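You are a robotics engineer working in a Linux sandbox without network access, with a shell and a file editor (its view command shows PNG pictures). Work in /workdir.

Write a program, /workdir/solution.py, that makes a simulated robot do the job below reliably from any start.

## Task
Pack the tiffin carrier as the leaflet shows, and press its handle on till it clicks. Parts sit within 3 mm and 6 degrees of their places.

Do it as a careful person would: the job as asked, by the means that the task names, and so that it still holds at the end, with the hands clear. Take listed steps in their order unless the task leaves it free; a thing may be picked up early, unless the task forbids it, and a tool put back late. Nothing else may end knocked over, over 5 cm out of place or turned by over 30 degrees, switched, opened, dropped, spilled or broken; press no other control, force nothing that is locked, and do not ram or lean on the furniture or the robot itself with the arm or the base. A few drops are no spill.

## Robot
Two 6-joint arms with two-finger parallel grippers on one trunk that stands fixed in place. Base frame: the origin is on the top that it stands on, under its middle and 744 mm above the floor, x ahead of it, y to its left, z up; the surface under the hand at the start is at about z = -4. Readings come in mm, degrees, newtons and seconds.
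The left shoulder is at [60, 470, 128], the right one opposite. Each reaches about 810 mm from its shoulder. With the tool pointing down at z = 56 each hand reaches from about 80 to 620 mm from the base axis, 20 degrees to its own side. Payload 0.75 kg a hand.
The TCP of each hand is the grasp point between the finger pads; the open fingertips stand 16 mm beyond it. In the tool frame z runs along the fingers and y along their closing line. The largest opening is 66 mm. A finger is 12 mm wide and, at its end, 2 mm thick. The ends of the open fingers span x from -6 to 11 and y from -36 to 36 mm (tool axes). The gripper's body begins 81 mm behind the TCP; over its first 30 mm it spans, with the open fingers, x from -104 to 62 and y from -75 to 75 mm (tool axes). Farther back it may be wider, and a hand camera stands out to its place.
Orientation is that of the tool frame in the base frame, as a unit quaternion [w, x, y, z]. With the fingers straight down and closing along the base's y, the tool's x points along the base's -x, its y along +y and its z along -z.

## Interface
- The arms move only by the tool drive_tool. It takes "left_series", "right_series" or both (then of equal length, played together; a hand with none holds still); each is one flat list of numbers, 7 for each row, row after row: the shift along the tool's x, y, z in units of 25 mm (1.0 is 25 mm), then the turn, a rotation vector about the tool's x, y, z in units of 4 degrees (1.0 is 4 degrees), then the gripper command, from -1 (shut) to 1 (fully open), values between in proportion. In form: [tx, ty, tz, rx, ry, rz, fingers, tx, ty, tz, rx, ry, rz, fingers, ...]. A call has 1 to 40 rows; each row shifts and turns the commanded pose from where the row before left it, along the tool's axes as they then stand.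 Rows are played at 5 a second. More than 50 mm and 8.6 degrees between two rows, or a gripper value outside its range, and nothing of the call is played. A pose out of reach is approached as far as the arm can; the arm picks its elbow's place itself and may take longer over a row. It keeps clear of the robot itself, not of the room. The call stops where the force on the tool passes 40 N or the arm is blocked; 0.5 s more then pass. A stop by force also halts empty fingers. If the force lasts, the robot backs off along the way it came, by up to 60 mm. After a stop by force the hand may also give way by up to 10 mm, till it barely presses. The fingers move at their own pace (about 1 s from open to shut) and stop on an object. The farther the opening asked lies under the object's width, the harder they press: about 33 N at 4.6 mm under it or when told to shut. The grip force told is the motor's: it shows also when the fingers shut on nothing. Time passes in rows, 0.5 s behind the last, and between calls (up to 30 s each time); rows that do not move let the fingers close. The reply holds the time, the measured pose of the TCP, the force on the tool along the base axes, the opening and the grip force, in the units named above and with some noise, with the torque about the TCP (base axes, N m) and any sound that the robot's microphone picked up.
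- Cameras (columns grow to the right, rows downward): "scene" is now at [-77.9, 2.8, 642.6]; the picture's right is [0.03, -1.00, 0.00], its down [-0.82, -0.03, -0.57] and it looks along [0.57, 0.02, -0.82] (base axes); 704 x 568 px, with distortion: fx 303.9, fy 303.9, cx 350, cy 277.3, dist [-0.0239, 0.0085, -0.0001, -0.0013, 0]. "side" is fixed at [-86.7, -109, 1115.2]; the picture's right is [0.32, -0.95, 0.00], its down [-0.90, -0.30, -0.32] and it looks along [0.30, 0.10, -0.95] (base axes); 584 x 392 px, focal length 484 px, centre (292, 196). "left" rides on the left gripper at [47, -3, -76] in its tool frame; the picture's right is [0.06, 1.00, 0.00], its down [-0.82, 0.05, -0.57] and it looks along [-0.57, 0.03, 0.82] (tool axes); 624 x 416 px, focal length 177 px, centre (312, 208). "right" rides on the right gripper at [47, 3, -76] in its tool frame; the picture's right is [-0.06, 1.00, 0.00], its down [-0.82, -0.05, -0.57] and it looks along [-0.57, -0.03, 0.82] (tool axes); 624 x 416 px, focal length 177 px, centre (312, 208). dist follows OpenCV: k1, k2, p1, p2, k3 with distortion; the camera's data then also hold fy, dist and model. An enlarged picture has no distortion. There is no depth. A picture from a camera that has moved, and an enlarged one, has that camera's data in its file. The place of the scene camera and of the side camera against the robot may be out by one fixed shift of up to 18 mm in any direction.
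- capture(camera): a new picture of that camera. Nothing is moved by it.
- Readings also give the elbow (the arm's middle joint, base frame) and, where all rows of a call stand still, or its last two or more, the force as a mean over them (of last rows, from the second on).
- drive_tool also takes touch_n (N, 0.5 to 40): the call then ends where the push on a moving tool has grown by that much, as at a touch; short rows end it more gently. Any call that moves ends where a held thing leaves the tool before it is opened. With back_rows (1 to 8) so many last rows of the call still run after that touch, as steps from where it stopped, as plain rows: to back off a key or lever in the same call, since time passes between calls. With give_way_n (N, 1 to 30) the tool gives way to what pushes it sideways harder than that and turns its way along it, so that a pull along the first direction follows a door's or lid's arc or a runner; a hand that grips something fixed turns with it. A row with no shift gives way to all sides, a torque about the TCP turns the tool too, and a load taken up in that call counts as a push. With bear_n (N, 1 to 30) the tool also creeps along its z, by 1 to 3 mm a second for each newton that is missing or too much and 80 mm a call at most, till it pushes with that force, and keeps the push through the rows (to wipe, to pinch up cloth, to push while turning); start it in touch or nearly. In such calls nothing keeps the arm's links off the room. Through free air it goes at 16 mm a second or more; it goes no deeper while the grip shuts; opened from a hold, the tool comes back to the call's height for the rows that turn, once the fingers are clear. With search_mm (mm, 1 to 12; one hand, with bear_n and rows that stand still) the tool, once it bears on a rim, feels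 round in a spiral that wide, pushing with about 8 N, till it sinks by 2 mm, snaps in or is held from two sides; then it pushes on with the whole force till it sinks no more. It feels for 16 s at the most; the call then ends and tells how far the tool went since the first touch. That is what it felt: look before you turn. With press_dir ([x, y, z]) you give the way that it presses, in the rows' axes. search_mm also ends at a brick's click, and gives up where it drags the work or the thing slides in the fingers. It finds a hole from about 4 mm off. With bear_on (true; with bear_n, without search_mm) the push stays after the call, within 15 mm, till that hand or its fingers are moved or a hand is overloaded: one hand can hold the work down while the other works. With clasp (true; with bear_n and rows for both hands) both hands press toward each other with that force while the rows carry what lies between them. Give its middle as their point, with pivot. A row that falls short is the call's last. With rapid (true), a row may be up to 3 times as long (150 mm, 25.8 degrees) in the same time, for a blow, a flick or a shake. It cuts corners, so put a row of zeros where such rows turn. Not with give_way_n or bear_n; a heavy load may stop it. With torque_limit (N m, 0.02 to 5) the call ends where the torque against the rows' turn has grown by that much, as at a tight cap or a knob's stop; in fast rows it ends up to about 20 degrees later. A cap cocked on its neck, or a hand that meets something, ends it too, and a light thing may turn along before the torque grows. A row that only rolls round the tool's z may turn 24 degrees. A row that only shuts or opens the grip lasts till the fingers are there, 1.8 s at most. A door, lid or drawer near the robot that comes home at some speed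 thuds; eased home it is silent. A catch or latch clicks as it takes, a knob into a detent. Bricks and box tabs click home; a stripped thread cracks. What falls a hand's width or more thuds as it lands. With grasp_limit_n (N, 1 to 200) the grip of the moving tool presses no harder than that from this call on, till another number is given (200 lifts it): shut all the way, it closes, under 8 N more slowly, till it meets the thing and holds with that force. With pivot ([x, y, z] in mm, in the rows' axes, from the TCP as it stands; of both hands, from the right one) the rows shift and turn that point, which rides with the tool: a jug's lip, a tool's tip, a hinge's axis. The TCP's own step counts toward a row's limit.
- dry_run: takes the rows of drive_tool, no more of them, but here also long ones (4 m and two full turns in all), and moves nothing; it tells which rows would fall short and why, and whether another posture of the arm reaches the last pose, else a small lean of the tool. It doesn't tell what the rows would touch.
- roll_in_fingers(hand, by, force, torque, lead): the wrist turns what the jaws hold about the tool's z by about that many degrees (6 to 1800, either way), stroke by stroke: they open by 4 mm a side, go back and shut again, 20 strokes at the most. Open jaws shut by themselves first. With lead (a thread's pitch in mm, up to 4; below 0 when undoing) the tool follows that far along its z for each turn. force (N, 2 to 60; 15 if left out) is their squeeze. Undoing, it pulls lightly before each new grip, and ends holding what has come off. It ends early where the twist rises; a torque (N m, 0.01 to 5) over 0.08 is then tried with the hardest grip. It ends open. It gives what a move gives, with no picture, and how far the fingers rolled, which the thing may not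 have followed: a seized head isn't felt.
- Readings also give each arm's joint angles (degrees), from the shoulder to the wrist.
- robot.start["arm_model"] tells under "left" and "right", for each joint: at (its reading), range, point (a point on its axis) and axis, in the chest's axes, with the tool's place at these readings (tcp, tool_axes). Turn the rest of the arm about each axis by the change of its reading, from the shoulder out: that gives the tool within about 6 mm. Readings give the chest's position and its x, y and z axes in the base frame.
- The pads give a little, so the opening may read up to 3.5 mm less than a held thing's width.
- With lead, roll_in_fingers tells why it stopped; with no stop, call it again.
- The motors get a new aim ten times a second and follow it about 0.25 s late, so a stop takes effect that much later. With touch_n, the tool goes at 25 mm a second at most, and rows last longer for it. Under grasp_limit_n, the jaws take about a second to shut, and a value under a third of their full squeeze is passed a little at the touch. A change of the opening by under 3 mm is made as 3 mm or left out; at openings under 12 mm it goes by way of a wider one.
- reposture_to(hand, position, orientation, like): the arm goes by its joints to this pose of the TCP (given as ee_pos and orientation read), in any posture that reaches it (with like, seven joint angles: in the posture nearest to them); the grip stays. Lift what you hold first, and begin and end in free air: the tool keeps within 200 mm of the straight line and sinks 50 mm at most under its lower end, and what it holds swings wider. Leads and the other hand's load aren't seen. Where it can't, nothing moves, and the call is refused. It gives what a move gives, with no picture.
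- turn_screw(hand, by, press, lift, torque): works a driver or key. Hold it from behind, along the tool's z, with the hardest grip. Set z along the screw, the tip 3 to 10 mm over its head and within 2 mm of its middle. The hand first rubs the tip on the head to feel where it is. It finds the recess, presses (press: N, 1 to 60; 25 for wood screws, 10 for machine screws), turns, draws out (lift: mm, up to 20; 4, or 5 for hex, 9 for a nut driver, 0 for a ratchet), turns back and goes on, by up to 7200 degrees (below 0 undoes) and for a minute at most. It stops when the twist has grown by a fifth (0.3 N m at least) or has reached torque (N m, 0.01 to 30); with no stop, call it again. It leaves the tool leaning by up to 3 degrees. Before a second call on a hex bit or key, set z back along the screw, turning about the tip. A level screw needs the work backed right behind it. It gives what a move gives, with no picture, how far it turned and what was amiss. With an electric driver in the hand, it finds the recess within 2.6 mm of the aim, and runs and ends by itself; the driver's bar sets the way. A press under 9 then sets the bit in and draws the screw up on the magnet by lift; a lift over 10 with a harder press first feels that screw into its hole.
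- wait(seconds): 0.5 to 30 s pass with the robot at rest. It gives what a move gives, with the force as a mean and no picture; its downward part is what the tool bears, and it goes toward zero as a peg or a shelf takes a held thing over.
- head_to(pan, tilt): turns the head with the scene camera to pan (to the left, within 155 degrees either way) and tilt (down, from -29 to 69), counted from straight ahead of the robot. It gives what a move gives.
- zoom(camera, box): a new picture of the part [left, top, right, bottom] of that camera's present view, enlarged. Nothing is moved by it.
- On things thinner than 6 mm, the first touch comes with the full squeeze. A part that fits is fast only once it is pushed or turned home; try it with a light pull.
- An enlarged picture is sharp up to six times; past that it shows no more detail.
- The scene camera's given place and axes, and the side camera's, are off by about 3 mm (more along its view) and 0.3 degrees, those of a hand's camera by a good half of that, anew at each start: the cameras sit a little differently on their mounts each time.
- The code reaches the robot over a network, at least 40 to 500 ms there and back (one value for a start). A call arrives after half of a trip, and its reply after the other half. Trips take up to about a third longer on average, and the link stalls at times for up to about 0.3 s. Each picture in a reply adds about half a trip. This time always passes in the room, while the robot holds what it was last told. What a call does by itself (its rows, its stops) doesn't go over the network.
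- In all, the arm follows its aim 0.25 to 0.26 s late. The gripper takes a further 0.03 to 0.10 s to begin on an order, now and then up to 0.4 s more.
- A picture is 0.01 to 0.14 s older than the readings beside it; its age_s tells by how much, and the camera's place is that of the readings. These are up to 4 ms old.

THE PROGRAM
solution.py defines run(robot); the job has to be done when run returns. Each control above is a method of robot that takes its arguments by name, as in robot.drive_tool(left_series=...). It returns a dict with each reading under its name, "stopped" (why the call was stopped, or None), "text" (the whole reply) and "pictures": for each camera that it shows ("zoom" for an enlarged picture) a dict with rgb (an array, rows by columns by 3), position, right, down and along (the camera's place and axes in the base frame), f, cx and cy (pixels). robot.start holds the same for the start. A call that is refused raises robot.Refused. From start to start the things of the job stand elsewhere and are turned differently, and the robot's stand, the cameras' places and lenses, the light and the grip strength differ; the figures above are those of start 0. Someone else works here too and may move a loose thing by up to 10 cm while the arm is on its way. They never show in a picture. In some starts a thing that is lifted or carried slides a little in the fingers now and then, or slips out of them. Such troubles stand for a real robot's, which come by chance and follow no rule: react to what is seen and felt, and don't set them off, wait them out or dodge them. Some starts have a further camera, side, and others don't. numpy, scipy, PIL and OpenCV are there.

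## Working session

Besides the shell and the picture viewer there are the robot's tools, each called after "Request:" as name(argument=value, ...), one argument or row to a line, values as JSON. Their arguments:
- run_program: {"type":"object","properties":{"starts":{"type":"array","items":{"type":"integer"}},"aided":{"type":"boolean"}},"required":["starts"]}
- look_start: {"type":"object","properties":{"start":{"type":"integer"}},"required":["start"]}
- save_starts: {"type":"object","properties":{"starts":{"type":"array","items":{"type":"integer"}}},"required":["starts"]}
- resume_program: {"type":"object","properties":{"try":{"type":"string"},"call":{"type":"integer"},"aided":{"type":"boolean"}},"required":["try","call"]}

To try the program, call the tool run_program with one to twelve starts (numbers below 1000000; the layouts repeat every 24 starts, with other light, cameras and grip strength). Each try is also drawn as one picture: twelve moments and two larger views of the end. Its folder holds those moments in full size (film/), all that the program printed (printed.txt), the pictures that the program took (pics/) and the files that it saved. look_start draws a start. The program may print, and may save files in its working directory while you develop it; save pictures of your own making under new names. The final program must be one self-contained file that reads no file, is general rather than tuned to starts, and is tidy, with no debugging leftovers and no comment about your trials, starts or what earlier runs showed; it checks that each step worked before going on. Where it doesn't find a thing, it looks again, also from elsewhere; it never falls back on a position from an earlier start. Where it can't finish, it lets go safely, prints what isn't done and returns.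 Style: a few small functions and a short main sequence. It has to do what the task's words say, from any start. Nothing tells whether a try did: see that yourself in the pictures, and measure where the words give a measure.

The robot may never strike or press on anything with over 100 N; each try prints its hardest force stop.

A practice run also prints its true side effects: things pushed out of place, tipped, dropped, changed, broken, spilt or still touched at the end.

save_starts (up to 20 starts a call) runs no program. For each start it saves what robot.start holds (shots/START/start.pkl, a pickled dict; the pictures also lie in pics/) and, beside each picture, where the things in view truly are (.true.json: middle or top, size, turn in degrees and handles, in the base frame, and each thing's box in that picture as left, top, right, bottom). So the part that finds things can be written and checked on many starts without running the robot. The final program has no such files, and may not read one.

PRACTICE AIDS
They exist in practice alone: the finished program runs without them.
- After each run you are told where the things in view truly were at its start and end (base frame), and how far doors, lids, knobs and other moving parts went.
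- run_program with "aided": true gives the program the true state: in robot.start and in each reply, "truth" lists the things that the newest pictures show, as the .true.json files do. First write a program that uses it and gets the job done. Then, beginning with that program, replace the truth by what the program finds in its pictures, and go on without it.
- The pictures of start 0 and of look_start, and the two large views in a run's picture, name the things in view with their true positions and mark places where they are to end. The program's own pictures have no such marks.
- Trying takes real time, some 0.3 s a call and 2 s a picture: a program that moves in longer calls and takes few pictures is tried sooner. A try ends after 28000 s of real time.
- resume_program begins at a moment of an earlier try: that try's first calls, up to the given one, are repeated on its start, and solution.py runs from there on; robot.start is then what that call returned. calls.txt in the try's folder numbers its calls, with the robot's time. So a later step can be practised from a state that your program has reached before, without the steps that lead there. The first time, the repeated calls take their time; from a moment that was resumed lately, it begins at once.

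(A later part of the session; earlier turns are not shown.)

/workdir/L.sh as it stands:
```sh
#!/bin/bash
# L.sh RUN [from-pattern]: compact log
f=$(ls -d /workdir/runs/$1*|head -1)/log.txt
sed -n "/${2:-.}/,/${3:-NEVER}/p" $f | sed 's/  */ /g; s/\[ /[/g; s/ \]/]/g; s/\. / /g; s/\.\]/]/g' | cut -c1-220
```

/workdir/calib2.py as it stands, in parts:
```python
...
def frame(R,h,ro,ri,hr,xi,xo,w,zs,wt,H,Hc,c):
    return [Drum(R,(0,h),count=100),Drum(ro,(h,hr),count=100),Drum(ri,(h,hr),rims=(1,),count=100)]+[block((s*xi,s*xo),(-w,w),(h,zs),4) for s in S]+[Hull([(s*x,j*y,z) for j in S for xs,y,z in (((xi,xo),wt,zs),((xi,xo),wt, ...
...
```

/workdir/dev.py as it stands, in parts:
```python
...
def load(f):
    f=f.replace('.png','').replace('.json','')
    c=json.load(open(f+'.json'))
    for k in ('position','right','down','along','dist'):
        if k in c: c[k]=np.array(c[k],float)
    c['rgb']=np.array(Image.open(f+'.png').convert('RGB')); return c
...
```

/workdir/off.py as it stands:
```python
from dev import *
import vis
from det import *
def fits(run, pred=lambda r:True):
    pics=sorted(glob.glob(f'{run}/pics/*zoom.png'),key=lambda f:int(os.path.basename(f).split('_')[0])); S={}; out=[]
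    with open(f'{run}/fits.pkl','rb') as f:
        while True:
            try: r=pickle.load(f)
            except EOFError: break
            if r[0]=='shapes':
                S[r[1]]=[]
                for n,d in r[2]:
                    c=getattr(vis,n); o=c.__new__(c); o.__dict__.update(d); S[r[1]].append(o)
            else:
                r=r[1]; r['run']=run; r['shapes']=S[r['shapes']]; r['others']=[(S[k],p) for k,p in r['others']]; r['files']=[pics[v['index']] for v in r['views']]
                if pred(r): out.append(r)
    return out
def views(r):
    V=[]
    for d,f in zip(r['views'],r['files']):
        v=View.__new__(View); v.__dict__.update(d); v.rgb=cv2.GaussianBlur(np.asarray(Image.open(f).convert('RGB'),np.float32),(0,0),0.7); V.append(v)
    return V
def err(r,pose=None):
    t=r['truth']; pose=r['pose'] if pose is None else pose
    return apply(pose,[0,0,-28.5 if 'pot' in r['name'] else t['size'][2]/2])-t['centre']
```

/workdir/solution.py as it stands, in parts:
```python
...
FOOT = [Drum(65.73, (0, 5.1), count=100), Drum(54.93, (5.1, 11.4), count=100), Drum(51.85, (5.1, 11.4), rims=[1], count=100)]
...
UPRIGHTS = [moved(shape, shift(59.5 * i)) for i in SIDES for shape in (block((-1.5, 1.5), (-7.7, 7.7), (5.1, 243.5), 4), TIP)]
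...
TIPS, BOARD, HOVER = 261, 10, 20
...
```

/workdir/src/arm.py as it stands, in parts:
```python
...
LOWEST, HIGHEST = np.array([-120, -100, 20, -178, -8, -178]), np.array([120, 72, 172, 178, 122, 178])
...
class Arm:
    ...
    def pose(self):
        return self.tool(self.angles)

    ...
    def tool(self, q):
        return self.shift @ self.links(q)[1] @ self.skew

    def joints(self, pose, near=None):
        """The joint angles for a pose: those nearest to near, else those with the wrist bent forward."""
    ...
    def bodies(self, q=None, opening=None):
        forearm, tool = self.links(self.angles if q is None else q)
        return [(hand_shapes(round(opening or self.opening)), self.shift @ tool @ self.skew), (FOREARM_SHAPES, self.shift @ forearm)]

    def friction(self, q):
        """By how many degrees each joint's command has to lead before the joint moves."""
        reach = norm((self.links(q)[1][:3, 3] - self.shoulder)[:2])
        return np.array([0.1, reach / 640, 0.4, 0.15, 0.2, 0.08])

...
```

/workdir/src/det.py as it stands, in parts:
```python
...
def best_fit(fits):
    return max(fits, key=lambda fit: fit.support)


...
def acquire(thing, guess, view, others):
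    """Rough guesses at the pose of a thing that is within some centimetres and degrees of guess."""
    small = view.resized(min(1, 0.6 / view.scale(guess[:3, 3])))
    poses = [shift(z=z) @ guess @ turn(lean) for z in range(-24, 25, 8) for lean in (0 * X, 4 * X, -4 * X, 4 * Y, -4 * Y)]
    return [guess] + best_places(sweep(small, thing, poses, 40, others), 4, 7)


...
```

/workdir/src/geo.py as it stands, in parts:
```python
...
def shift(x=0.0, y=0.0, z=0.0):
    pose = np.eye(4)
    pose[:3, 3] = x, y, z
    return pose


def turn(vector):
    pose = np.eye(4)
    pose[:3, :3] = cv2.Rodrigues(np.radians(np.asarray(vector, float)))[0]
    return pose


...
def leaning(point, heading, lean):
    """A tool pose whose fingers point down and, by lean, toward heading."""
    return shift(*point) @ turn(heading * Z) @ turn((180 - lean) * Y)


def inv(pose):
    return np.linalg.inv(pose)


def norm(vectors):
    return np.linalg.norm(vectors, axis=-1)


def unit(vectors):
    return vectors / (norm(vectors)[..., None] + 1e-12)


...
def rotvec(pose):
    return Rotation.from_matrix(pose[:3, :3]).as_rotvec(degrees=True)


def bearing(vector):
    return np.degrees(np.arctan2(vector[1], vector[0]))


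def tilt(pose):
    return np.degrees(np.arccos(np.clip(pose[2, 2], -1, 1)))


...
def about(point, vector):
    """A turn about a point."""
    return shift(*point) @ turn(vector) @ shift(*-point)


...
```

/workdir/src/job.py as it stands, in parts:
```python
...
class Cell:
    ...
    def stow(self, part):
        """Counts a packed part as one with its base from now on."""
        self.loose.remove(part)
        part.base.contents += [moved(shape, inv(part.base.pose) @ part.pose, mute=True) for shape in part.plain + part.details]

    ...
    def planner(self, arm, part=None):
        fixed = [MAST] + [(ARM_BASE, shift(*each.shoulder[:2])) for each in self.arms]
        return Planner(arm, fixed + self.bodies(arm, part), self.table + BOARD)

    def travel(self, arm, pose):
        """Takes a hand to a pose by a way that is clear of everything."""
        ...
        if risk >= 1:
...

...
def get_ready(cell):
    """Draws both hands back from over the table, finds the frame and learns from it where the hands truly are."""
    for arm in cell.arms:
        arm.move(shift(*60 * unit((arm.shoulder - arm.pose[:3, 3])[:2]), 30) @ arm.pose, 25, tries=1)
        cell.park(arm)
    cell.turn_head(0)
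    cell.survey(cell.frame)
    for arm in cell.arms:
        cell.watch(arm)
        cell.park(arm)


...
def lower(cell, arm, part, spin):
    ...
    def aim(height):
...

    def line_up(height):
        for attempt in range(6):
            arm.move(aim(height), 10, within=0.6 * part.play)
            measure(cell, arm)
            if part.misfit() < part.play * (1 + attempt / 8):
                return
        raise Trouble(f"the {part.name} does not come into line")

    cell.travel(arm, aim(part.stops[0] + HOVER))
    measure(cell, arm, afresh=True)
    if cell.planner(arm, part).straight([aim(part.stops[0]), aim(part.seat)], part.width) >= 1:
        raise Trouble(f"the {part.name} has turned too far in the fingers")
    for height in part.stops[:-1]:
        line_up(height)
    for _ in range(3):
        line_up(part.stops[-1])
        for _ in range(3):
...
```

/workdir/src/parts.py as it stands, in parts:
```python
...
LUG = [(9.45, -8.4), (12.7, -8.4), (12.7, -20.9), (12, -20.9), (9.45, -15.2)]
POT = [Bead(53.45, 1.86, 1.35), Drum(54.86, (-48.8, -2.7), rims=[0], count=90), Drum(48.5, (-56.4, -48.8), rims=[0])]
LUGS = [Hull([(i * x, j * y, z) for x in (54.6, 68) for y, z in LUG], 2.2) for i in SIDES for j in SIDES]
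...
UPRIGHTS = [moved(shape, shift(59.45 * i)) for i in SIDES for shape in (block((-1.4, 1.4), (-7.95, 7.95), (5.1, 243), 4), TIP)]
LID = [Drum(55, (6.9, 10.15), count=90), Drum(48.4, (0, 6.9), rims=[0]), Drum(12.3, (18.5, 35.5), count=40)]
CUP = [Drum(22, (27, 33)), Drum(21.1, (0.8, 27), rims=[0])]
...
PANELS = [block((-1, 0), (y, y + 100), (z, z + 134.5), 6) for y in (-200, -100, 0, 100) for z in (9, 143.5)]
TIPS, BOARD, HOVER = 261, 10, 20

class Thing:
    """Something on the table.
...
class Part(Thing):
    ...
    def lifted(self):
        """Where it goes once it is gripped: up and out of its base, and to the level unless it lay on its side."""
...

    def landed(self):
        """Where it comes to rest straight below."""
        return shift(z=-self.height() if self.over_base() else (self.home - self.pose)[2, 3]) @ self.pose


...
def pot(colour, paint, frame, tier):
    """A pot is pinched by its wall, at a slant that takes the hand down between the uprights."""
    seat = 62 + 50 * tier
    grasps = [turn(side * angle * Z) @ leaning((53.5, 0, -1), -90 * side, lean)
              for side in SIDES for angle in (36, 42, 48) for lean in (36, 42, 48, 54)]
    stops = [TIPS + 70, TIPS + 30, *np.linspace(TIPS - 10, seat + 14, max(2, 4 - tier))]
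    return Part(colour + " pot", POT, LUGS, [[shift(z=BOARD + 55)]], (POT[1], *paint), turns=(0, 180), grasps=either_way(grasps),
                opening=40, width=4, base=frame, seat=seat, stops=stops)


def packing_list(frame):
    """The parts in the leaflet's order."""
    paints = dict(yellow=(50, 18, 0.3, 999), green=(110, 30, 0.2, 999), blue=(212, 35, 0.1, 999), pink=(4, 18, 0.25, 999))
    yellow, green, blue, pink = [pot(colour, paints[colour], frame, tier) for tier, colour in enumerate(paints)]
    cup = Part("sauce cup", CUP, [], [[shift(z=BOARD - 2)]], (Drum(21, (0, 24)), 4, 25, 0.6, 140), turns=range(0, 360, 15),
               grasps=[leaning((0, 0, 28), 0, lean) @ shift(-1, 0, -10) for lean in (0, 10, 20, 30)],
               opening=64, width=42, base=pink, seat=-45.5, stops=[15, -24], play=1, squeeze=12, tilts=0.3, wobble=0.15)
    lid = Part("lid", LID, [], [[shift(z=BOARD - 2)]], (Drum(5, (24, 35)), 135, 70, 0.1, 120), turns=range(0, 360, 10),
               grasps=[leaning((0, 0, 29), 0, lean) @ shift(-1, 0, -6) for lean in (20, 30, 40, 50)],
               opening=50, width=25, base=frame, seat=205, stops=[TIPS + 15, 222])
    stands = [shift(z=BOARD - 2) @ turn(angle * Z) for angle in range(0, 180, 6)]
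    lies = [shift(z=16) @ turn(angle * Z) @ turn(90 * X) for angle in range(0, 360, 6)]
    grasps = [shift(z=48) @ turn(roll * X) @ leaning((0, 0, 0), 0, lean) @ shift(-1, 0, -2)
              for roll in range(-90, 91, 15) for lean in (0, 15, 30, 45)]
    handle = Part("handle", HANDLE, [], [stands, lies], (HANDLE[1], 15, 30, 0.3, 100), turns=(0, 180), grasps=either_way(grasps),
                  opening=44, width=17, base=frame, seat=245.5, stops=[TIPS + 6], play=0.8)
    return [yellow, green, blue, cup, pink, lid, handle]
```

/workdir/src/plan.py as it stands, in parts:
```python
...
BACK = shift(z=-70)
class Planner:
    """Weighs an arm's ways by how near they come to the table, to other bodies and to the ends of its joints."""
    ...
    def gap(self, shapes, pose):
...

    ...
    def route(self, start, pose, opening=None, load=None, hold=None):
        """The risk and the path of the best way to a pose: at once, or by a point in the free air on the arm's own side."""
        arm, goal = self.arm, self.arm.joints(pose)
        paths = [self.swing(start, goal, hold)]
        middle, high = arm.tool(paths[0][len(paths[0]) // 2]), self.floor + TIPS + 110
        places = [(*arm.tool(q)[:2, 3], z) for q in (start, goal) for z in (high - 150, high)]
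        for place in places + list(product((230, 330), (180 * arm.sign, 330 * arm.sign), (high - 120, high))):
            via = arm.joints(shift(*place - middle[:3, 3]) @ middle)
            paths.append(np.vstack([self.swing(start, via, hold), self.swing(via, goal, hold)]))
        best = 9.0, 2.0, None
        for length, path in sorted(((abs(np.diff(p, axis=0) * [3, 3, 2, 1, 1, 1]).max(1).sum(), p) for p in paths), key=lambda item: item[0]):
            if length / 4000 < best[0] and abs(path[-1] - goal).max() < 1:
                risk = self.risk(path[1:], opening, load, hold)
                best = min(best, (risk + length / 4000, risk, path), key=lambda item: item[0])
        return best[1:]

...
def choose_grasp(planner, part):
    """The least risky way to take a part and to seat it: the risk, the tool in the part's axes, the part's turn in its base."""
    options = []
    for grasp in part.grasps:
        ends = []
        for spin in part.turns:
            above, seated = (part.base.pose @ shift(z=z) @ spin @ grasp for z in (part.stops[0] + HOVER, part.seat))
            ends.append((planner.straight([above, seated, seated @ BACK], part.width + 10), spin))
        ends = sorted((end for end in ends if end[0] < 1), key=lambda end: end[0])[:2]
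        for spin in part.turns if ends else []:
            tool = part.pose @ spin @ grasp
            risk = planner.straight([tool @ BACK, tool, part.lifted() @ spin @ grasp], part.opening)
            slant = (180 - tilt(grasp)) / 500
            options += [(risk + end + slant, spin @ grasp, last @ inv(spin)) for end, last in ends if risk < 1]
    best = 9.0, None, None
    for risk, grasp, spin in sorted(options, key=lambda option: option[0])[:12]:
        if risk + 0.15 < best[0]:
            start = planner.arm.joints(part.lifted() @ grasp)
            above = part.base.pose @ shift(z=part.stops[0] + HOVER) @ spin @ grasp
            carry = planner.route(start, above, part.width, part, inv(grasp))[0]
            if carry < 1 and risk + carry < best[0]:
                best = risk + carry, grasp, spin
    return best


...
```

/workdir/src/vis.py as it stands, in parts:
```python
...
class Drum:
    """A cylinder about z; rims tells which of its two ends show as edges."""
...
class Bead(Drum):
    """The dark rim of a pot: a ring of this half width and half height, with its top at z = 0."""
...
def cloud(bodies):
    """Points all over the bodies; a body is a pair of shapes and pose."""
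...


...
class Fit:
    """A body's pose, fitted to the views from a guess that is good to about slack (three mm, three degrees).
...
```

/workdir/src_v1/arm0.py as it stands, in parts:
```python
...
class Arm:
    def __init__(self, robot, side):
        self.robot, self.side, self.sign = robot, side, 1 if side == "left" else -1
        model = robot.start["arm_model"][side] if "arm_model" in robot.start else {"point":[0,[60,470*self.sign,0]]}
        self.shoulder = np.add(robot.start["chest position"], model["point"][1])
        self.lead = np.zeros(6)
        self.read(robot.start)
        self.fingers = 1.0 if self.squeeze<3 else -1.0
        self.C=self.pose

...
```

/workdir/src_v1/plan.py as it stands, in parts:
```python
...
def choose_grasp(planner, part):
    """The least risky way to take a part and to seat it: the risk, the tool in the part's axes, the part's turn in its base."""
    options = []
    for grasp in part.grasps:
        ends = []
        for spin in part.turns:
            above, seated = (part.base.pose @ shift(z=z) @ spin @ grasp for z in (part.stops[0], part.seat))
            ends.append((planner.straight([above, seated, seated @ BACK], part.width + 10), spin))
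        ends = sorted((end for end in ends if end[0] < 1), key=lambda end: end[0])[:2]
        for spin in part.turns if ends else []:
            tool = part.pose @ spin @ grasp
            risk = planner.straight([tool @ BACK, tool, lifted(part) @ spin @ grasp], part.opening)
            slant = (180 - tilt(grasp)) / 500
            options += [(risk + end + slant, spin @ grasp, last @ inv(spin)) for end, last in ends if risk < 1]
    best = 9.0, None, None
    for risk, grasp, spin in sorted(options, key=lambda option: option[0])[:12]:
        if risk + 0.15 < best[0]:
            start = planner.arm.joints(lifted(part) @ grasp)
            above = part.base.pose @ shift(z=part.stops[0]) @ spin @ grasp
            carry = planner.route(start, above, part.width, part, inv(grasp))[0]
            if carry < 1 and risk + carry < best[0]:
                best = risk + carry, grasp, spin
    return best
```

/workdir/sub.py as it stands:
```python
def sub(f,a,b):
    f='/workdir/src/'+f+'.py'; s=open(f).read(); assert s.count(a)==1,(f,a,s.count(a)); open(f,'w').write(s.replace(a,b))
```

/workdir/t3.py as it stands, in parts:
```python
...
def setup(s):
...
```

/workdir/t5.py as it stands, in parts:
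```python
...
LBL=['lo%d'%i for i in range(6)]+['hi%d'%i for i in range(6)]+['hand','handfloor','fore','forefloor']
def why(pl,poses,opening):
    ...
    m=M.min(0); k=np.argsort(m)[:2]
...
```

```bash
cd /workdir && export OMP_NUM_THREADS=1 && cp -r src src_v2 && python3 - <<'EOF'
from sub import sub
sub('parts','''    def landed(self):''','''    def hovering(self, arm):
        """Where an arm brings it first: over its base, and a little short of it, to spare the arm's reach."""
        return shift(*20 * unit((arm.shoulder - self.base.pose[:3, 3])[:2]), self.stops[0] + HOVER) @ self.base.pose

    def landed(self):''')
sub('parts','TIPS, BOARD, HOVER = 261, 10, 20','TIPS, BOARD, HOVER = 261, 10, 26')
sub('parts','stops = [TIPS + 70,','stops = [TIPS + 64,')
sub('parts','for angle in (36, 42, 48) for','for angle in (36, 42, 48, 52) for')
sub('plan','''            above, seated = (part.base.pose @ shift(z=z) @ spin @ grasp for z in (part.stops[0] + HOVER, part.seat))''','''            above, seated = (part.base.pose @ shift(z=z) @ spin @ grasp for z in (part.stops[0], part.seat))''')
sub('plan','''            above = part.base.pose @ shift(z=part.stops[0] + HOVER) @ spin @ grasp
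            carry = planner.route(start, above, part.width, part, inv(grasp))[0]''','''            carry = planner.route(start, part.hovering(planner.arm) @ spin @ grasp, part.width, part, inv(grasp))[0]''')
sub('job','cell.travel(arm, aim(part.stops[0] + HOVER))','cell.travel(arm, part.hovering(arm) @ spin @ inv(arm.hold))')
import pickle
d=pickle.load(open('shots/3/start.pkl','rb'))
print([j['range'] for j in d['arm_model']['left']['joints']] if 'joints' in d['arm_model']['left'] else d['arm_model']['left'])
EOF
for s in 2 3 8; do grep " frame sup" runs/015_start$s/log.txt | sed 's/.*true//; s/err.*//' | uniq -c; done
(python3 t3.py 3 4 5 7 9 10 11 13 > a.txt 2>&1 &  python3 t3.py 15 16 17 18 19 20 22 23 30 > b.txt 2>&1; wait); cat a.txt b.txt
```

```text
{'at': [50.33, 8.42, 0.0, 77.38, 0.03, 94.82, 50.2], 'range': [[-175.0, 175.0], [-104.0, 70.0], [0.0, 0.0], [2.0, 178.0], [-175.0, 175.0], [-105.0, 126.0], [-175.0, 175.0]], 'point': [[60.0, 470.0, -48.0], [60.0, 470.0, 0.0], [60.0, 470.0, 0.0], [125.6, 390.8, 288.1], [253.0, 237.3, 302.7], [316.6, 160.5, 310.1], [315.9, 161.4, 205.3]], 'axis': [[0.0, 0.0, -1.0], [0.7698, 0.6383, 0.0], [0.0, 0.0, 0.0], [0.7698, 0.6383, 0.0], [-0.6366, 0.7677, -0.0733], [0.7698, 0.6383, -0.0005], [0.0073, -0.0079, 0.9999]], 'slides': [False, False, False, False, False, False, False], 'tcp': [315.2, 162.1, 110.3], 'tool_axes': [[-1.0, 0.0015, 0.0065], [0.0016, 1.0, 0.0079], [-0.0065, 0.0079, -0.9999]]}
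     11  [406. -30. 127.] -91.0 0 
      1  [406. -28. 127.] -91.0 0 
      3  [406. -30. 127.] -91.0 0 
     17  [406. -29. 127.] -91.0 0 
      2  [406. -29. 127.] -90.0 0 
      7  [406. -30. 127.] -90.0 0 
     43  [406. -29. 127.] -90.0 0 
     12  [380. -71. 127.] -83.0 0 
      1  [381. -70. 127.] -82.0 0 
      1  [380. -70. 127.] -81.0 0 
      1  [381. -69. 127.] -81.0 0 
      8  [380. -68. 127.] -81.0 0 
     11  [371.  50. 124.] -90.0 0 
     13  [370.  51. 124.] -90.0 0 
      1  [370.  51. 124.] -91.0 0 
     11  [369.  50. 124.] -90.0 0 
      1  [369.  50. 124.] -89.0 0 
     41  [369.  51. 124.] -89.0 0 
3 yell 0.49 L54 3s | gree 0.91/9.00 L54 2s | blue 0.34 L36 2s | sauc 0.41 L0 2s | pink 0.81 L54 1s | lid 0.30 L30 3s | hand 0.33 L47 1s
4 yell 0.62 L36 2s | gree 0.70 L54 1s | blue 0.36 L36 2s | sauc 0.42 L0 2s | pink 0.41 L54 1s | lid 0.35 L30 2s | hand 9.00/9.00 L- 1s
5 yell 0.58 L42 2s | gree 0.72 L54 1s | blue 0.32 L36 2s | sauc 1.07/9.00 L20 2s | pink 0.52 L54 1s | lid 0.32 L30 2s | hand 0.30 L52 1s
7 yell 1.08/9.00 L42 4s | gree 0.47 L48 2s | blue 0.41 L48 1s | sauc 0.45 L0 2s | pink 0.36 L36 2s | lid 0.46 L50 1s | hand 0.28 L33 2s
9 yell 0.91/9.00 L36 3s | gree 0.53 L48 2s | blue 0.46 L42 1s | sauc 0.45 L0 2s | pink 0.52 L36 1s | lid 0.37 L50 2s | hand 0.30 L33 2s
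10 yell 0.87 L42 3s | gree 0.47 L48 2s | blue 0.50 L48 2s | sauc 0.41 L0 2s | pink 0.41 L36 2s | lid 0.38 L50 1s | hand 0.25 L33 2s
11 yell 0.62 L36 2s | gree 0.90/1.01 L54 7s | blue 0.40 L36 2s | sauc 0.42 L0 2s | pink 0.95/9.00 L48 5s | lid 0.36 L20 3s | hand 0.31 L52 1s
13 yell 0.40 L48 2s | gree 0.92/1.57 L54 3s | blue 0.37 L36 2s | sauc 0.41 L0 2s | pink 1.65/9.00 L54 5s | lid 0.40 L30 2s | hand 0.38 L52 1s
15 yell 0.52 L54 1s | gree 0.50 L48 3s | blue 0.60 L54 1s | sauc 0.42 L0 2s | pink 0.37 L36 2s | lid 0.61 L50 1s | hand 0.25 L33 3s
16 yell 0.44 L48 2s | gree 0.69 L48 1s | blue 0.45 L36 1s | sauc 0.41 L0 2s | pink 0.41 L48 2s | lid 0.35 L30 3s | hand 0.25 L45 2s
17 yell 0.65 L42 5s | gree 0.88 L54 1s | blue 0.36 L36 1s | sauc 0.42 L0 2s | pink 1.03/9.00 L54 3s | lid 0.38 L30 2s | hand 0.32 L47 1s
18 yell 0.58 L48 5s | gree 1.16/9.00 L54 2s | blue 0.33 L36 2s | sauc 0.41 L0 2s | pink 0.81 L54 1s | lid 0.34 L30 2s | hand 0.32 L52 1s
19 yell 0.57 L42 2s | gree 0.46 L48 1s | blue 0.49 L42 2s | sauc 0.41 L0 2s | pink 0.61 L36 2s | lid 0.36 L50 2s | hand 0.28 L33 3s
20 yell 0.44 L48 2s | gree 0.86 L48 1s | blue 0.34 L36 2s | sauc 0.41 L0 3s | pink 0.47 L54 1s | lid 0.33 L30 3s | hand 0.25 L47 2s
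22 yell 0.49 L48 1s | gree 0.39 L48 1s | blue 0.60 L54 1s | sauc 0.42 L0 2s | pink 0.62 L36 2s | lid 0.47 L50 1s | hand 1.23/9.00 L75 2s
23 yell 0.53 L36 2s | gree 0.68 L48 1s | blue 0.37 L36 2s | sauc 0.45 L0 3s | pink 1.03/9.00 L42 5s | lid 0.36 L30 3s | hand 0.26 L47 2s
30 yell 0.55 L36 2s | gree 0.63 L54 1s | blue 0.36 L36 2s | sauc 0.45 L0 2s | pink 0.46 L54 1s | lid 0.36 L30 3s | hand 0.31 L52 2s
```

```bash
cd /workdir && export OMP_NUM_THREADS=1 && cat > t6.py <<'EOF'
from t5 import *
for arg in sys.argv[1:]:
  s,n=map(int,arg.split(':')); cell,T=setup(s)
  for p in cell.parts[:n]: p.pose=p.base.pose@shift(z=p.seat); cell.stow(p)
  p=cell.parts[n]; a=sorted(cell.arms,key=lambda arm:-arm.sign*p.pose[1,3])[0]; pl=cell.planner(a,p)
  r,g,sp=choose_grasp(pl,p); print(s,p.name,p.pose[:3,3],'yaw %.0f'%bearing(p.pose[:2,0]),'z',p.pose[:3,2],'frame',cell.frame.pose[:2,3],round(bearing(cell.frame.pose[:2,0])),'leaf',cell.leaflet.pose[:2,3],round(r,2))
  if g is None: continue
  ab,se=(p.base.pose@shift(z=z)@sp@g for z in (p.stops[0],p.seat)); t=p.pose@g
  print('  lean %.0f head %.0f'%(180-tilt(g),bearing(se[:2,2])),'place',why(pl,[ab,se,se@BACK],p.width+10),'| pick',why(pl,[t@BACK,t,p.lifted()@g],p.opening))
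  r,path=pl.route(a.joints(p.lifted()@g),p.hovering(a)@sp@g,p.width,p,inv(g))
  M=np.array([np.append(np.r_[q-LOWEST,HIGHEST-q],[pl.gap(*b) for b in a.bodies(q,p.width)+[(p.shapes,a.tool(q)@inv(g))]]) for q in path]); L=LBL+['load','loadfloor']
  m=M.min(0); print('  carry %.2f'%r,' '.join('%s %.0f@%.1f'%(L[i],m[i],M[:,i].argmin()/len(M)) for i in np.argsort(m)[:3]),path[0].round(),path[-1].round())
EOF
python3 t6.py 13:4 13:1 18:1 7:0 9:0 5:3 4:6 22:6 23:4 17:4 11:4 3:1
```

```text
13 pink pot [265.  334.   58.5] yaw 102 z [0. 0. 1.] frame [402. -83.] -93 leaf [548.85 -53.  ] 1.65
  lean 54 head -45 place lo2 11@0.0 hand 13@0.4 jump6 | pick hi4 6@0.9 handfloor 31@0.4 jump3
  carry 0.63 load 5@0.9 hi4 6@0.0 lo2 14@1.0 [-25.  17. 101.   5. 116.   5.] [-69.  34.  34.  21.  63. 155.]
13 green pot [419.  140.   58.5] yaw -103 z [0. 0. 1.] frame [402. -83.] -93 leaf [548.85 -53.  ] 0.92
  lean 54 head -51 place hand 11@0.7 lo2 19@0.0 jump4 | pick hand 10@0.4 lo4 23@0.8 jump8
  carry 0.12 lo2 21@1.0 lo4 23@0.0 load 34@1.0 [-43.   2. 122. -76.  15.  87.] [-67.  29.  41.  15.  57. -18.]
18 green pot [417.  157.   63.5] yaw -111 z [0. 0. 1.] frame [409. -67.] -80 leaf [555.94 -58.59] 1.16
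  lean 54 head -42 place hand 8@0.7 lo2 14@0.0 jump5 | pick hand 9@0.4 hi2 37@0.0 jump4
  carry 0.21 lo2 16@1.0 load 34@1.0 hi1 40@1.0 [-34.   0. 123. -73.  32.  96.] [-68.  32.  36.  23.  63. -27.]
7 yellow pot [ 274.  -378.    59.5] yaw -98 z [0. 0. 1.] frame [393.  67.] -73 leaf [536.34 124.06] 1.08
  lean 42 head 69 place hand 8@0.4 lo2 12@0.0 jump6 | pick hi5 14@0.4 hi4 17@0.9 jump3
  carry 0.27 lo2 13@1.0 hi4 15@0.1 hi5 18@0.0 [ 23.   9. 106. -14. 105. 160.] [62. 30. 33.  5. 75. -7.]
9 yellow pot [ 266.  -389.    64.5] yaw -84 z [0. 0. 1.] frame [347.  16.] -92 leaf [536.89  47.73] 0.91
  lean 36 head 46 place hand 11@0.9 lo2 18@0.0 jump5 | pick hand 13@0.4 hi4 23@0.9 jump2
  carry 0.23 lo2 18@1.0 hi4 18@0.4 lo5 19@1.0 [ 24.   3. 110. -17.  99. -27.] [  70.   25.   38.  -14.   83. -159.]
5 sauce cup [490.   2.  -5.] yaw -87 z [0. 0. 1.] frame [371. -80.] -91 leaf [555.86 -83.86] 1.07
  lean 20 head -59 place hand 6@0.5 handfloor 41@0.5 jump2 | pick hand 15@0.4 lo2 15@0.9 jump3
  carry 0.17 lo2 15@0.0 hi1 22@0.0 hand 29@0.0 [-46.  50.  35.  -4.  76.  11.] [-12.  15.  89. -16.  63.  53.]
4 handle [110.66  22.49   3.98] yaw 89 z [ 0.99 -0.02 -0.1 ] frame [368. -76.] -96 leaf [532.89 -86.27] 9.0
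22 handle [155.23 256.4    4.53] yaw 79 z [ 0.97 -0.19  0.12] frame [406.  16.] -100 leaf [561.34 -19.06] 1.23
  lean 75 head -10 place hand 33@0.2 lo0 42@0.9 jump2 | pick handfloor 0@0.4 hi2 39@0.4 jump3
  carry 0.04 load 32@1.0 hi4 34@0.4 hi2 47@0.0 [-53.  -8. 125.  -6.  69.  50.] [-71.  14.  80.  75.  61.   4.]
23 pink pot [176.  330.   60.5] yaw -84 z [0. 0. 1.] frame [372. -48.] -90 leaf [554.85 -12.  ] 1.03
  lean 42 head -52 place hand 9@0.6 hi5 13@0.0 jump5 | pick hi4 17@0.9 hand 41@0.4 jump2
  carry 0.36 hi4 12@0.2 hi5 12@1.0 lo2 16@1.0 [-39.  -2. 119.   5. 105.   7.] [-68.  28.  36.  11.  75. 166.]
17 pink pot [237.  355.   60.5] yaw 125 z [0. 0. 1.] frame [392. -62.] -86 leaf [561.89 -52.73] 1.03
  lean 54 head -38 place hand 16@0.4 lo2 17@0.0 jump5 | pick hand 9@0.0 hi2 11@0.4 jump5
  carry 0.16 lo2 19@1.0 hi2 19@0.0 load 24@0.7 [ -86.  -32.  153.   62.   65. -110.] [-71.  31.  39.  29.  65. -34.]
11 pink pot [238.  319.   58.5] yaw 71 z [0. 0. 1.] frame [355. -95.] -97 leaf [523.86 -67.14] 0.95
  lean 48 head -55 place lo2 12@0.0 hand 13@0.6 jump6 | pick hi4 14@0.9 lo5 16@0.4 jump3
  carry 0.26 lo2 14@1.0 hi4 14@0.0 load 17@0.8 [ -43.   12.  104.   18.  108. -157.] [-71.  32.  34.  13.  68. -16.]
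3 green pot [450.  180.   63.5] yaw -109 z [0. 0. 1.] frame [380. -71.] -83 leaf [552.94 -57.59] 0.91
  lean 54 head -41 place hand 11@0.4 lo2 17@0.0 jump5 | pick hand 11@0.4 lo4 37@0.6 jump4
  carry 0.16 lo2 19@1.0 load 34@1.0 lo4 38@0.0 [-30.   2. 121. -73.  30.  94.] [-72.  30.  39.  27.  64. -32.]
```

```bash
cd /workdir && ./L.sh 015_start3 | grep -v "^ *mend\|TEXT" | sed 's/| true//' | cut -c1-170 | head -90; python3 - <<'EOF'
import json
for s in (4,28,22,5,29):
  for t in json.load(open(f'/workdir/shots/{s}/pics/000_scene.true.json'))['things']:
    if 'handle' in t['name'] or 'cup' in t['name']: print(s,t['name'],t['centre'],t['yaw'],t['tilt'],t['foot_top_z'])
EOF
```

```text
CHECKPOINT 0
 move left [0.87 -0.41 -4] [0.46 0.34 -0] [0.05 0.46 0.24 0.03 -0.13 0.06] [7.1, -8.5, 3.3]
travel left [330 470 300] risk 0.15 [-50.33 -2.42 85.99 0.06 97.57 -50.21] [-0.02 -15.45 92.65 0 102.79 -0.02]
 move right [0.37 2.43 -3.6] [-0.46 0.34 0] [0.18 0.74 -0.27 -0.01 0.1 0.18] [8.2, 11.2, 5.0]
travel right [330 -470 300] risk 0.15 [52.26 6.74 74.87 0 99.69 52.37] [-0.02 -15.45 92.65 0 102.79 -0.02]
#1 inspect frame sup 0.76 [(888, 0.76)] 1  [380 -71 127] -83.0 0 err [8.9 -3.8 -3.1] -0.2
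#2 inspect leaflet sup 0.72 [(865, 0.73)] 1
#3 inspect yellow pot sup 0.69 [(365, 0.7)] 0.9862768  [292 -484 35] 177.0 0 err [11.4 -4.8 -3.4] -0.1
#4 inspect green pot sup 0.69 [(367, 0.7)] 0.83499867  [450 180 35] -109.0 0 err [8.7 -3.1 -5.5] -0.3
#5 inspect blue pot sup 0.63 [(363, 0.65)] 0.83647585  [433 -374 35] 99.0 0 err [10.5 -4 -3.3] 0.7
#6 inspect sauce cup sup 0.73 [(138, 0.78)] 0.98715097  [493 312 24] 168.0 0 err [11.8 -1.1 -8.5] 12.0
#7 inspect pink pot sup 0.65 [(365, 0.66)] 0.9561016  [337 358 35] -109.0 0 err [8.5 -3.9 -5.6] -0.3
#8 inspect lid sup 0.71 [(206, 0.74)] 0.9918003  [203 -255 25] 46.0 0 err [9.6 -4.7 -3.8] -46.0
#9 inspect handle sup 0.77 [(304, 0.79)] 0.948057  [297 213 35] -19.0 0 err [6.7 -4.7 -2.1] -0.2
travel left [296.37 73.53 378.36] risk 0.11 [1.26 -15.12 92.89 -1.28 102.71 0.98] [-59.55 0.57 67.88 0.84 74.56 -1.29]
#10 sight frame sup 0.61 [(840, 0.62)] [-13.4 16.93 -13.74] [0.14 -4.98 -0.54]  [380 -71 127] -83.0 0 err [11.8 -2 -5.5] -0.5
travel left [330 470 300] risk 0.27 [-60.86 0.32 67.44 2.83 71.7 -2.76] [-4.64 -10.28 82.17 -0.1 108.83 -4.62]
travel right [333.87 -241.46 378.36] risk 0.11 [-2.05 -14.83 92.52 1.28 102.81 -1.66] [25.81 -14.74 84.39 25.82 83.43 -42.74]
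#11 sight frame sup 0.65 [(843, 0.65)] [11.7 -4.11 -3.14] [-1.97 1.17 2.97]  [380 -71 127] -83.0 0 err [8.9 1.6 3.5] 1.0
travel right [330 -470 300] risk 0.14 [26.65 -15.09 85.42 25.26 84.38 -39.88] [1.07 -18.28 95.82 -0.3 102.37 0.78]
CHECKPOINT 23
#12 inspect frame sup 0.76 [(888, 0.76)] 1  [380 -71 127] -83.0 0 err [9 -3.9 -3.1] -0.2
#13 inspect yellow pot sup 0.68 [(365, 0.69)] 0.9843812  [292 -484 35] 177.0 0 err [11.5 -4.9 -3.5] -0.1
===== yellow pot right 0.48 lean 48.0 [39.76 35.8 -1] up True
travel left [296.54 73.56 378.36] risk 0.16 [-3.62 -9.65 82.7 -1.42 108.13 -3.84] [-59.11 11.04 47.7 0.48 84.99 -0.68]
#14 sight frame sup 0.7 [(840, 0.7)] [17.46 -19.09 17.73] [0.94 4.36 0.75]  [380 -71 127] -83.0 0 err [5.7 0.4 -8.7] 0.7
travel right [312.42 -414.49 105.48] risk 0.12 [0.73 -17.81 95.76 0.49 102.07 0.27] [50.48 -10.5 142.05 -50.56 71.08 128.65]
#15 sight yellow pot sup 0.62 [(310, 0.62)] [5.72 -2.52 -1.9] [0.18 0.02 1.21]  [292 -484 35] 177.0 0 err [6.2 -3.3 -0.8] 0.9
 move right [-0.11 0.72 0.47] [-0.03 -0.4 0.15] [0.34 -0.06 0.13 -0.29 0.1 0.53] [-0.8, 2.2, 4.9]
#16 sight yellow pot sup 0.64 [(267, 0.64)] [-0.11 0.38 -0.36] [-0.22 -0.13 -0.1]  [292 -484 35] 177.0 0 err [11.3 -5.1 -3.1] -0.3
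 move right [0.82 -0.2 -0.78] [0.3 -0.19 0.29] [-0.24 -0.06 0.23 -0.51 -0.61 0.29] [0.9, 2.7, 4.6]
 hold 5.1 33.3 69.5
 move right [-2.11 -1.02 -4.86] [-0.32 1.24 -0.39] [-0.18 0.73 0.16 0.65 0.1 -0.3] [0.9, -1.0, -11.3]
 hold 3.6 32.3 72.5
#17 sight frame sup 0.75 [(840, 0.75)] [-1.16 1.11 -3.11] [0.01 -0.42 0.04]  [380 -71 127] -83.0 0 err [9.2 -3.2 -1.1] -0.2
travel right [349.31 -38.08 342.57] risk 0.05 [38.21 -17.52 139.16 -51.68 69.71 113.4] [62.23 3 76.51 -11.98 54.17 16.19]
 hold 3.6 32.6 79.8
 wide 0.65 0.66 [-0.16 0.11 0.05]
#18 track yellow pot sup 0.65 [(250, 0.68)]  [376 -65 320] -81.0 6 err [8.9 -2.9 -4.1] -0.4
#19 base frame sup 0.74 [(67, 0.71), (748, 0.75)] [-0.01 -0.1 -0.28] [-0 0.02 -0]  [380 -71 127] -83.0 0 err [9 -3.9 -3.4] -0.2
 misfit [-7.23 -6.87 351.18] [6.06 -0.63 1.92]
 inhand [38.2 31.99 -3.97] [-3.4 3.14 5.57] [1.08 -6.3 1.99]
 move right [-0.2 0.06 -0.24] [-0.29 -0.36 0.16] [0.15 0.01 0.04 -0.4 0.01 -0.1] [-7.0, -11.4, -10.3]
 hold 3.6 32.8 82.4
#20 track yellow pot sup 0.64 [(248, 0.67)]  [380 -72 299] -83.0 0 err [9.2 -2.2 -3.5] 0.1
#21 base frame sup 0.74 [(21, 0.63), (735, 0.75)] [0.03 -0.12 -0.06] [0.01 -0.02 -0.05]  [380 -71 127] -83.0 0 err [9 -4.1 -3.5] -0.3
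 misfit [-0.55 -0.36 330.95] [0.37 -0.32 0.35]
 inhand [38.05 31.55 -3.69] [-0.38 0.18 -0.26] [0.02 -0.06 0.14]
 move right [2.92 1.31 -2.5] [-0.44 0.24 -0.12] [-0.23 0.76 -0.71 0.14 0.43 -0.23] [6.9, 12.1, 3.3]
 move right [0.46 -0.39 -1.62] [-0.04 0.13 -0.02] [-0.12 0.02 0.23 0.17 -0.16 -0.11] [6.4, 11.9, 1.9]
 hold 3.6 33.4 85.7
#22 track yellow pot sup 0.64 [(232, 0.66)]  [381 -72 257] -84.0 0 err [9.3 -3.9 -4.1] 0.6
#23 base frame sup 0.74 [(105, 0.78), (685, 0.75)] [0.03 -0.04 -0.05] [-0 -0.02 -0.02]  [380 -71 127] -83.0 0 err [9 -4.1 -3.5] -0.3
 misfit [1.28 1.06 288.44] [-0.33 -0.09 -0.09]
 inhand [38.84 32.2 -2.81] [0.68 -0.77 -0.92] [-0.1 0.16 -0.1]
 move right [-1.71 0.05 -1.15] [-0.25 0.09 0.08] [0.22 -0.03 0.15 -0.15 0.17 0.15] [-0.1, -0.9, -9.7]
 move right [-1.23 -0.13 -1.05] [-0.15 0.14 0.12] [0.09 -0.05 0.18 0.08 0.07 -0.05] [1.4, 2.1, -5.2]
 move right [2.02 0.11 0.79] [0.4 -0.24 -0.16] [-0.19 -0.01 0.07 -0.05 -0.52 0.05] [3.3, 5.6, -1.7]
 hold 3.6 32.8 89.2
#24 track yellow pot sup 0.64 [(233, 0.66)]  [382 -71 261] -84.0 1 err [9.3 -3.1 -4.8] 0.7
#25 base frame sup 0.74 [(103, 0.77), (690, 0.74)] [-0.01 0.01 -0.01] [0 0 0.01]  [380 -71 127] -83.0 0 err [9 -4.1 -3.5] -0.3
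 misfit [-0.15 1.88 291.74] [0.35 0.42 0.04]
 inhand [38.58 32.05 -2.83] [-0.05 0.36 0.01] [0.06 -0.05 0.2]
 move right [1.22 -0.24 -0.06] [0.39 -0.04 -0.07] [-0.21 -0.1 0.29 0.21 -0.56 -0.08] [0.0, 1.7, -5.9]
 move right [-1.44 -0.47 -0.21] [-0.25 0.29 0.18] [0.04 -0.05 -0.07 0.31 0.46 -0.28] [-2.3, -5.7, -8.0]
 move right [-1.11 -0.07 0.27] [-0.04 0.16 0.08] [0.07 -0.07 -0.02 0.15 0.2 -0.05] [-2.4, -3.3, -4.3]
 hold 3.6 33.1 92.6
#26 track yellow pot sup 0.64 [(233, 0.66)]  [379 -71 260] -83.0 0 err [9.1 -3.8 -3.9] -0.3
#27 base frame sup 0.74 [(106, 0.79), (687, 0.74)] [-0 0.01 0.03] [-0.01 0.01 0.02]  [380 -71 127] -83.0 0 err [9 -4.1 -3.5] -0.3
 misfit [-0.04 -1.11 291.57] [-0.14 -0.14 -0]
 inhand [38.59 32.07 -3.15] [-0.02 -0.03 0.41] [-0.13 -0.03 -0.06]
 move right [0.45 0.82 6.41] [0.38 -0.63 -0.1] [0.17 -0.22 -0.64 -0.63 0.27 0.4] [1.0, 2.3, 3.7]
 move right [-0.02 -0.38 -0.03] [0.35 0.16 -0.19] [-0.08 -0.15 0.28 0.17 -0.34 0.2] [0.6, 1.7, 0.7]
 hold 3.6 33.1 96.2
#28 track yellow pot sup 0.65 [(219, 0.67)]  [379 -71 219] -84.0 1 err [9.8 -3.9 -4.2] 0.4
#29 base frame sup 0.72 [(143, 0.78), (644, 0.71)] [-0 0.07 0.09] [-0.01 -0.01 0.05]  [380 -71 127] -83.0 0 err [9 -4 -3.4] -0.2
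 misfit [0.35 -0.44 250.18] [0.11 0.38 -0.39]
 inhand [38.25 31.9 -2.64] [-0.31 0.22 -0.38] [0.02 -0.23 -0.15]
 move right [1.95 -0.56 -0.04] [-0.39 -0.15 -0.11] [-0.13 0.19 -0.34 -0.29 0.42 -0.03] [0.9, 1.8, 2.9]
 move right [0.86 -0.46 -1.94] [-0.09 0.15 -0.23] [-0.1 0.17 0.08 -0.06 -0.08 0.22] [5.1, 6.8, 0.0]
 move right [-0.38 0.16 -2.54] [-0.14 0.15 0.32] [-0.08 0.17 0.18 0.55 -0.24 -0.7] [5.8, 7.9, -3.0]
 hold 3.3 33.0 101.2
#30 track yellow pot sup 0.65 [(215, 0.68)]  [380 -69 157] -81.0 3 err [8.8 -4 -4.6] -0.2
#31 base frame sup 0.73 [(219, 0.72), (554, 0.73)] [0.62 1.33 -0.17] [0 -0 1.91]  [381 -70 127] -82.0 0 err [8.6 -3.7 -3.6] 0.7
 misfit [0.59 -1.3 187.96] [1.07 2.62 0.07]
 inhand [38.87 30.4 -1.5] [-0.44 0.16 -2.32] [2.89 -0.86 1.65]
 move right [-1.92 -0.72 3.04] [0.4 -0.2 0.12] [0.15 -0.61 0.41 -0.06 -0.24 0.11] [-6.0, -11.8, -7.2]
 move right [-0.68 0.26 -0.2] [-0.22 0.04 0.11] [0.1 0.06 -0.13 -0.02 0.27 -0.07] [-5.7, -10.4, -4.7]
 hold 3.3 32.9 103.6
#32 track yellow pot sup 0.69 [(205, 0.72)]  [380 -69 161] -82.0 0 err [9.2 -4.6 -3.9] 0.7
4 chilli sauce cup [402.0, 324.0, 17.0] -170.0 0 [0.0, 34.0]
4 carrying handle [139.0, 22.0, 1.0] 89.0 96 [-15.0, 17.0]
28 chilli sauce cup [402.0, 324.0, 17.0] -170.0 0 [0.0, 34.0]
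28 carrying handle [139.0, 22.0, 1.0] 89.0 96 [-15.0, 17.0]
22 chilli sauce cup [503.0, 388.0, 19.0] -18.0 0 [2.0, 36.0]
22 carrying handle [183.0, 251.0, 8.0] 79.0 83 [-8.0, 25.0]
5 chilli sauce cup [490.0, 2.0, 12.0] -87.0 0 [-5.0, 29.0]
5 carrying handle [296.0, 163.0, 34.0] -14.0 0 [5.0, 62.0]
29 chilli sauce cup [490.0, 2.0, 8.0] -87.0 0 [-9.0, 25.0]
29 carrying handle [296.0, 163.0, 30.0] -14.0 0 [1.0, 58.0]
```

View /workdir/shots/4/pics/000_scene.png

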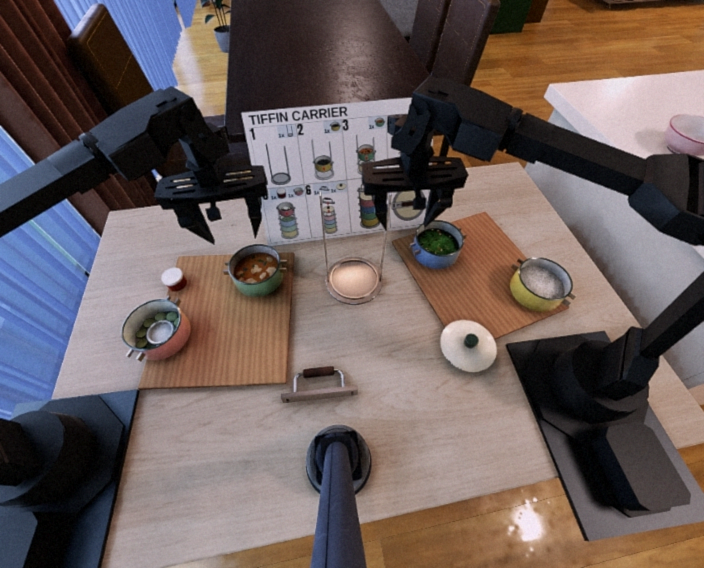

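```bash
cd /workdir && export OMP_NUM_THREADS=1 && python3 - <<'EOF'
from sub import sub
sub('parts','leaning((0, 0, 29), 0, lean)','leaning((0, 0, 33), 0, lean)')
sub('parts','''    grasps = [shift(z=48) @ turn(roll * X) @ leaning((0, 0, 0), 0, lean) @ shift(-1, 0, -2)
              for roll in range(-90, 91, 15) for lean in (0, 15, 30, 45)]''','''    grasps = [shift(z=48) @ turn(roll * X) @ leaning((0, 0, 0), 0, lean) @ shift(-1, 0, -2 if abs(roll) < 90 else -10)
              for roll in (-95, *range(-45, 46, 15), 95) for lean in (0, 15, 30, 45)]''')
sub('parts','lies = [shift(z=16) @ turn(angle * Z) @ turn(90 * X)','lies = [shift(z=16) @ turn(angle * Z) @ turn(92 * X)')
sub('parts','Bead(53.45, 1.86, 1.35), Drum(54.86,','Bead(53.55, 1.86, 1.35), Drum(54.97,')
sub('parts','LID = [Drum(55,','LID = [Drum(55.2,')
sub('job','''        return Planner(arm, fixed + self.bodies(arm, part), self.table + BOARD)''','''        floor = min(self.table + BOARD, cloud([part.body])[:, 2].min() if part else np.inf)
        return Planner(arm, fixed + self.bodies(arm, part), floor)''')
sub('plan','''        for place in places + list(product((230, 330), (180 * arm.sign, 330 * arm.sign), (high - 120, high))):
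            via = arm.joints(shift(*place - middle[:3, 3]) @ middle)
''','''        places += product((230, 330), (180 * arm.sign, 330 * arm.sign), (high - 120, high))
        vias = [shift(*place - middle[:3, 3]) @ middle for place in places] + [arm.drawn_in(pose, 110)]
        for via in map(arm.joints, vias):
''')
sub('parts','''        return shift(*20 * unit((arm.shoulder - self.base.pose[:3, 3])[:2]), self.stops[0] + HOVER) @ self.base.pose''','''        return arm.drawn_in(self.base.pose @ shift(z=self.stops[0] + HOVER), 20)''')
sub('arm','''    def friction(self, q):''','''    def drawn_in(self, pose, by):
        """A pose shifted on the level toward the shoulder."""
        return shift(*by * unit((self.shoulder - pose[:3, 3])[:2])) @ pose

    def friction(self, q):''')
sub('job','shift(*60 * unit((arm.shoulder - arm.pose[:3, 3])[:2]), 30) @ arm.pose','shift(z=30) @ arm.drawn_in(arm.pose, 60)')
EOF
python3 t6.py 13:4 4:6 22:6
cat > t7.py <<'EOF'
from off import *
import time
rng=np.random.default_rng(0)
def things():
    frame=Thing('frame',FOOT,UPRIGHTS); return {t.name:t for t in [frame]+packing_list(frame)}
def old(thing,guess,view,others):
    return best_fit(Fit(thing.shapes,g,[view],(15,15,15,*thing.wobble),others,7) for g in acquire(thing,guess,view,others))
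def test(method,runs,name,n=3,amp=3):
    bad=tot=0; t0=time.time(); rng=np.random.default_rng(0)
    for run in runs:
        R=fits(run,lambda r:r['tag']=='sight' and name in r['name'])
        for r in R[::2] if name!='frame' else R[:2]+R[2::2]:
            th=things()[r['name']]; th.contents=[s for s in r['shapes'] if s.mute]; v=views(r)[0]; res=[]
            hand=r['others']
            for k in range(n):
                E=shift(*rng.normal(0,4,3))@about(v.eye-100*v.pose[:3,2],rng.normal(0,amp/1.7,3))
                f=method(th,E@r['pose'],v,hand); res.append(f)
            b=best_fit(res+[Fit(th.shapes,r['pose'],[v],(15,15,15,3,3,3),hand,4)])
            e=[norm(rotvec(inv(b.pose)@f.pose)[:2 if name in('lid','cup') else 3]) for f in res]; nb=sum(x>1 for x in e); bad+=nb; tot+=n
            if nb: print(run,r['n'],'best %.2f'%b.support,[(round(float(x),1),round(float(f.support),2)) for x,f in zip(e,res) if x>1],flush=True)
    print(name,'bad',bad,'of',tot,'%.1fs each'%((time.time()-t0)/tot))
if __name__=='__main__':
    test(old,sorted(glob.glob('runs/015*')),sys.argv[1])
EOF
(python3 t7.py frame > a.txt 2>&1 & python3 t7.py pot > b.txt 2>&1; wait); cat a.txt b.txt
```

```text
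13 pink pot [265.  334.   58.5] yaw 102 z [0. 0. 1.] frame [402. -83.] -93 leaf [548.85 -53.  ] 1.53
  lean 54 head -51 place hand 13@0.6 hi5 16@0.0 jump4 | pick hi4 6@0.9 handfloor 31@0.4 jump3
  carry 0.58 hi4 5@0.0 hi5 16@1.0 lo2 21@1.0 [-27.  17. 100.   8. 116.   9.] [-67.  29.  41.  15.  57. 162.]
4 handle [110.66  22.49   3.98] yaw 89 z [ 0.99 -0.02 -0.1 ] frame [368. -76.] -96 leaf [532.89 -86.27] 0.72
  lean 94 head -36 place hand 25@0.2 hi5 30@0.0 jump3 | pick handfloor 11@0.4 lo4 27@0.4 jump3
  carry 0.08 hi5 27@1.0 lo5 28@0.0 load 32@1.0 [ -73.    8.  112.  -18.   33. -150.] [-72.  16.  91. 117.  42. 151.]
22 handle [155.23 256.4    4.53] yaw 79 z [ 0.97 -0.19  0.12] frame [406.  16.] -100 leaf [561.34 -19.06] 0.52
  lean 95 head -10 place hand 24@0.2 lo0 40@0.9 jump2 | pick handfloor 17@0.4 hi2 30@0.4 jump3
  carry 0.04 load 32@1.0 hi2 39@0.0 lo0 41@0.6 [-65. -17. 133.  12.  57.  30.] [-72.  15.  92. 104.  65. -21.]
runs/015_start2 11 best 0.71 [(1.7, 0.59), (3.8, 0.55)]
runs/015_start2 13 best 0.62 [(1.3, 0.54)]
runs/015_start2 51 best 0.64 [(7.9, 0.39)]
runs/015_start2 77 best 0.61 [(3.9, 0.3), (3.6, 0.41), (5.2, 0.54)]
runs/015_start2 135 best 0.60 [(6.5, 0.44), (3.7, 0.35), (2.0, 0.44)]
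runs/015_start2 163 best 0.62 [(5.0, 0.5), (4.5, 0.38), (4.9, 0.5)]
runs/015_start3 10 best 0.74 [(3.5, 0.54)]
runs/015_start3 14 best 0.73 [(2.6, 0.59)]
runs/015_start8 10 best 0.74 [(5.1, 0.6)]
runs/015_start8 42 best 0.70 [(12.6, 0.23)]
runs/015_start8 124 best 0.71 [(2.0, 0.63)]
runs/015_start8 142 best 0.68 [(4.9, 0.53), (3.2, 0.42)]
frame bad 20 of 63 0.7s each
pot bad 0 of 27 0.6s each
```

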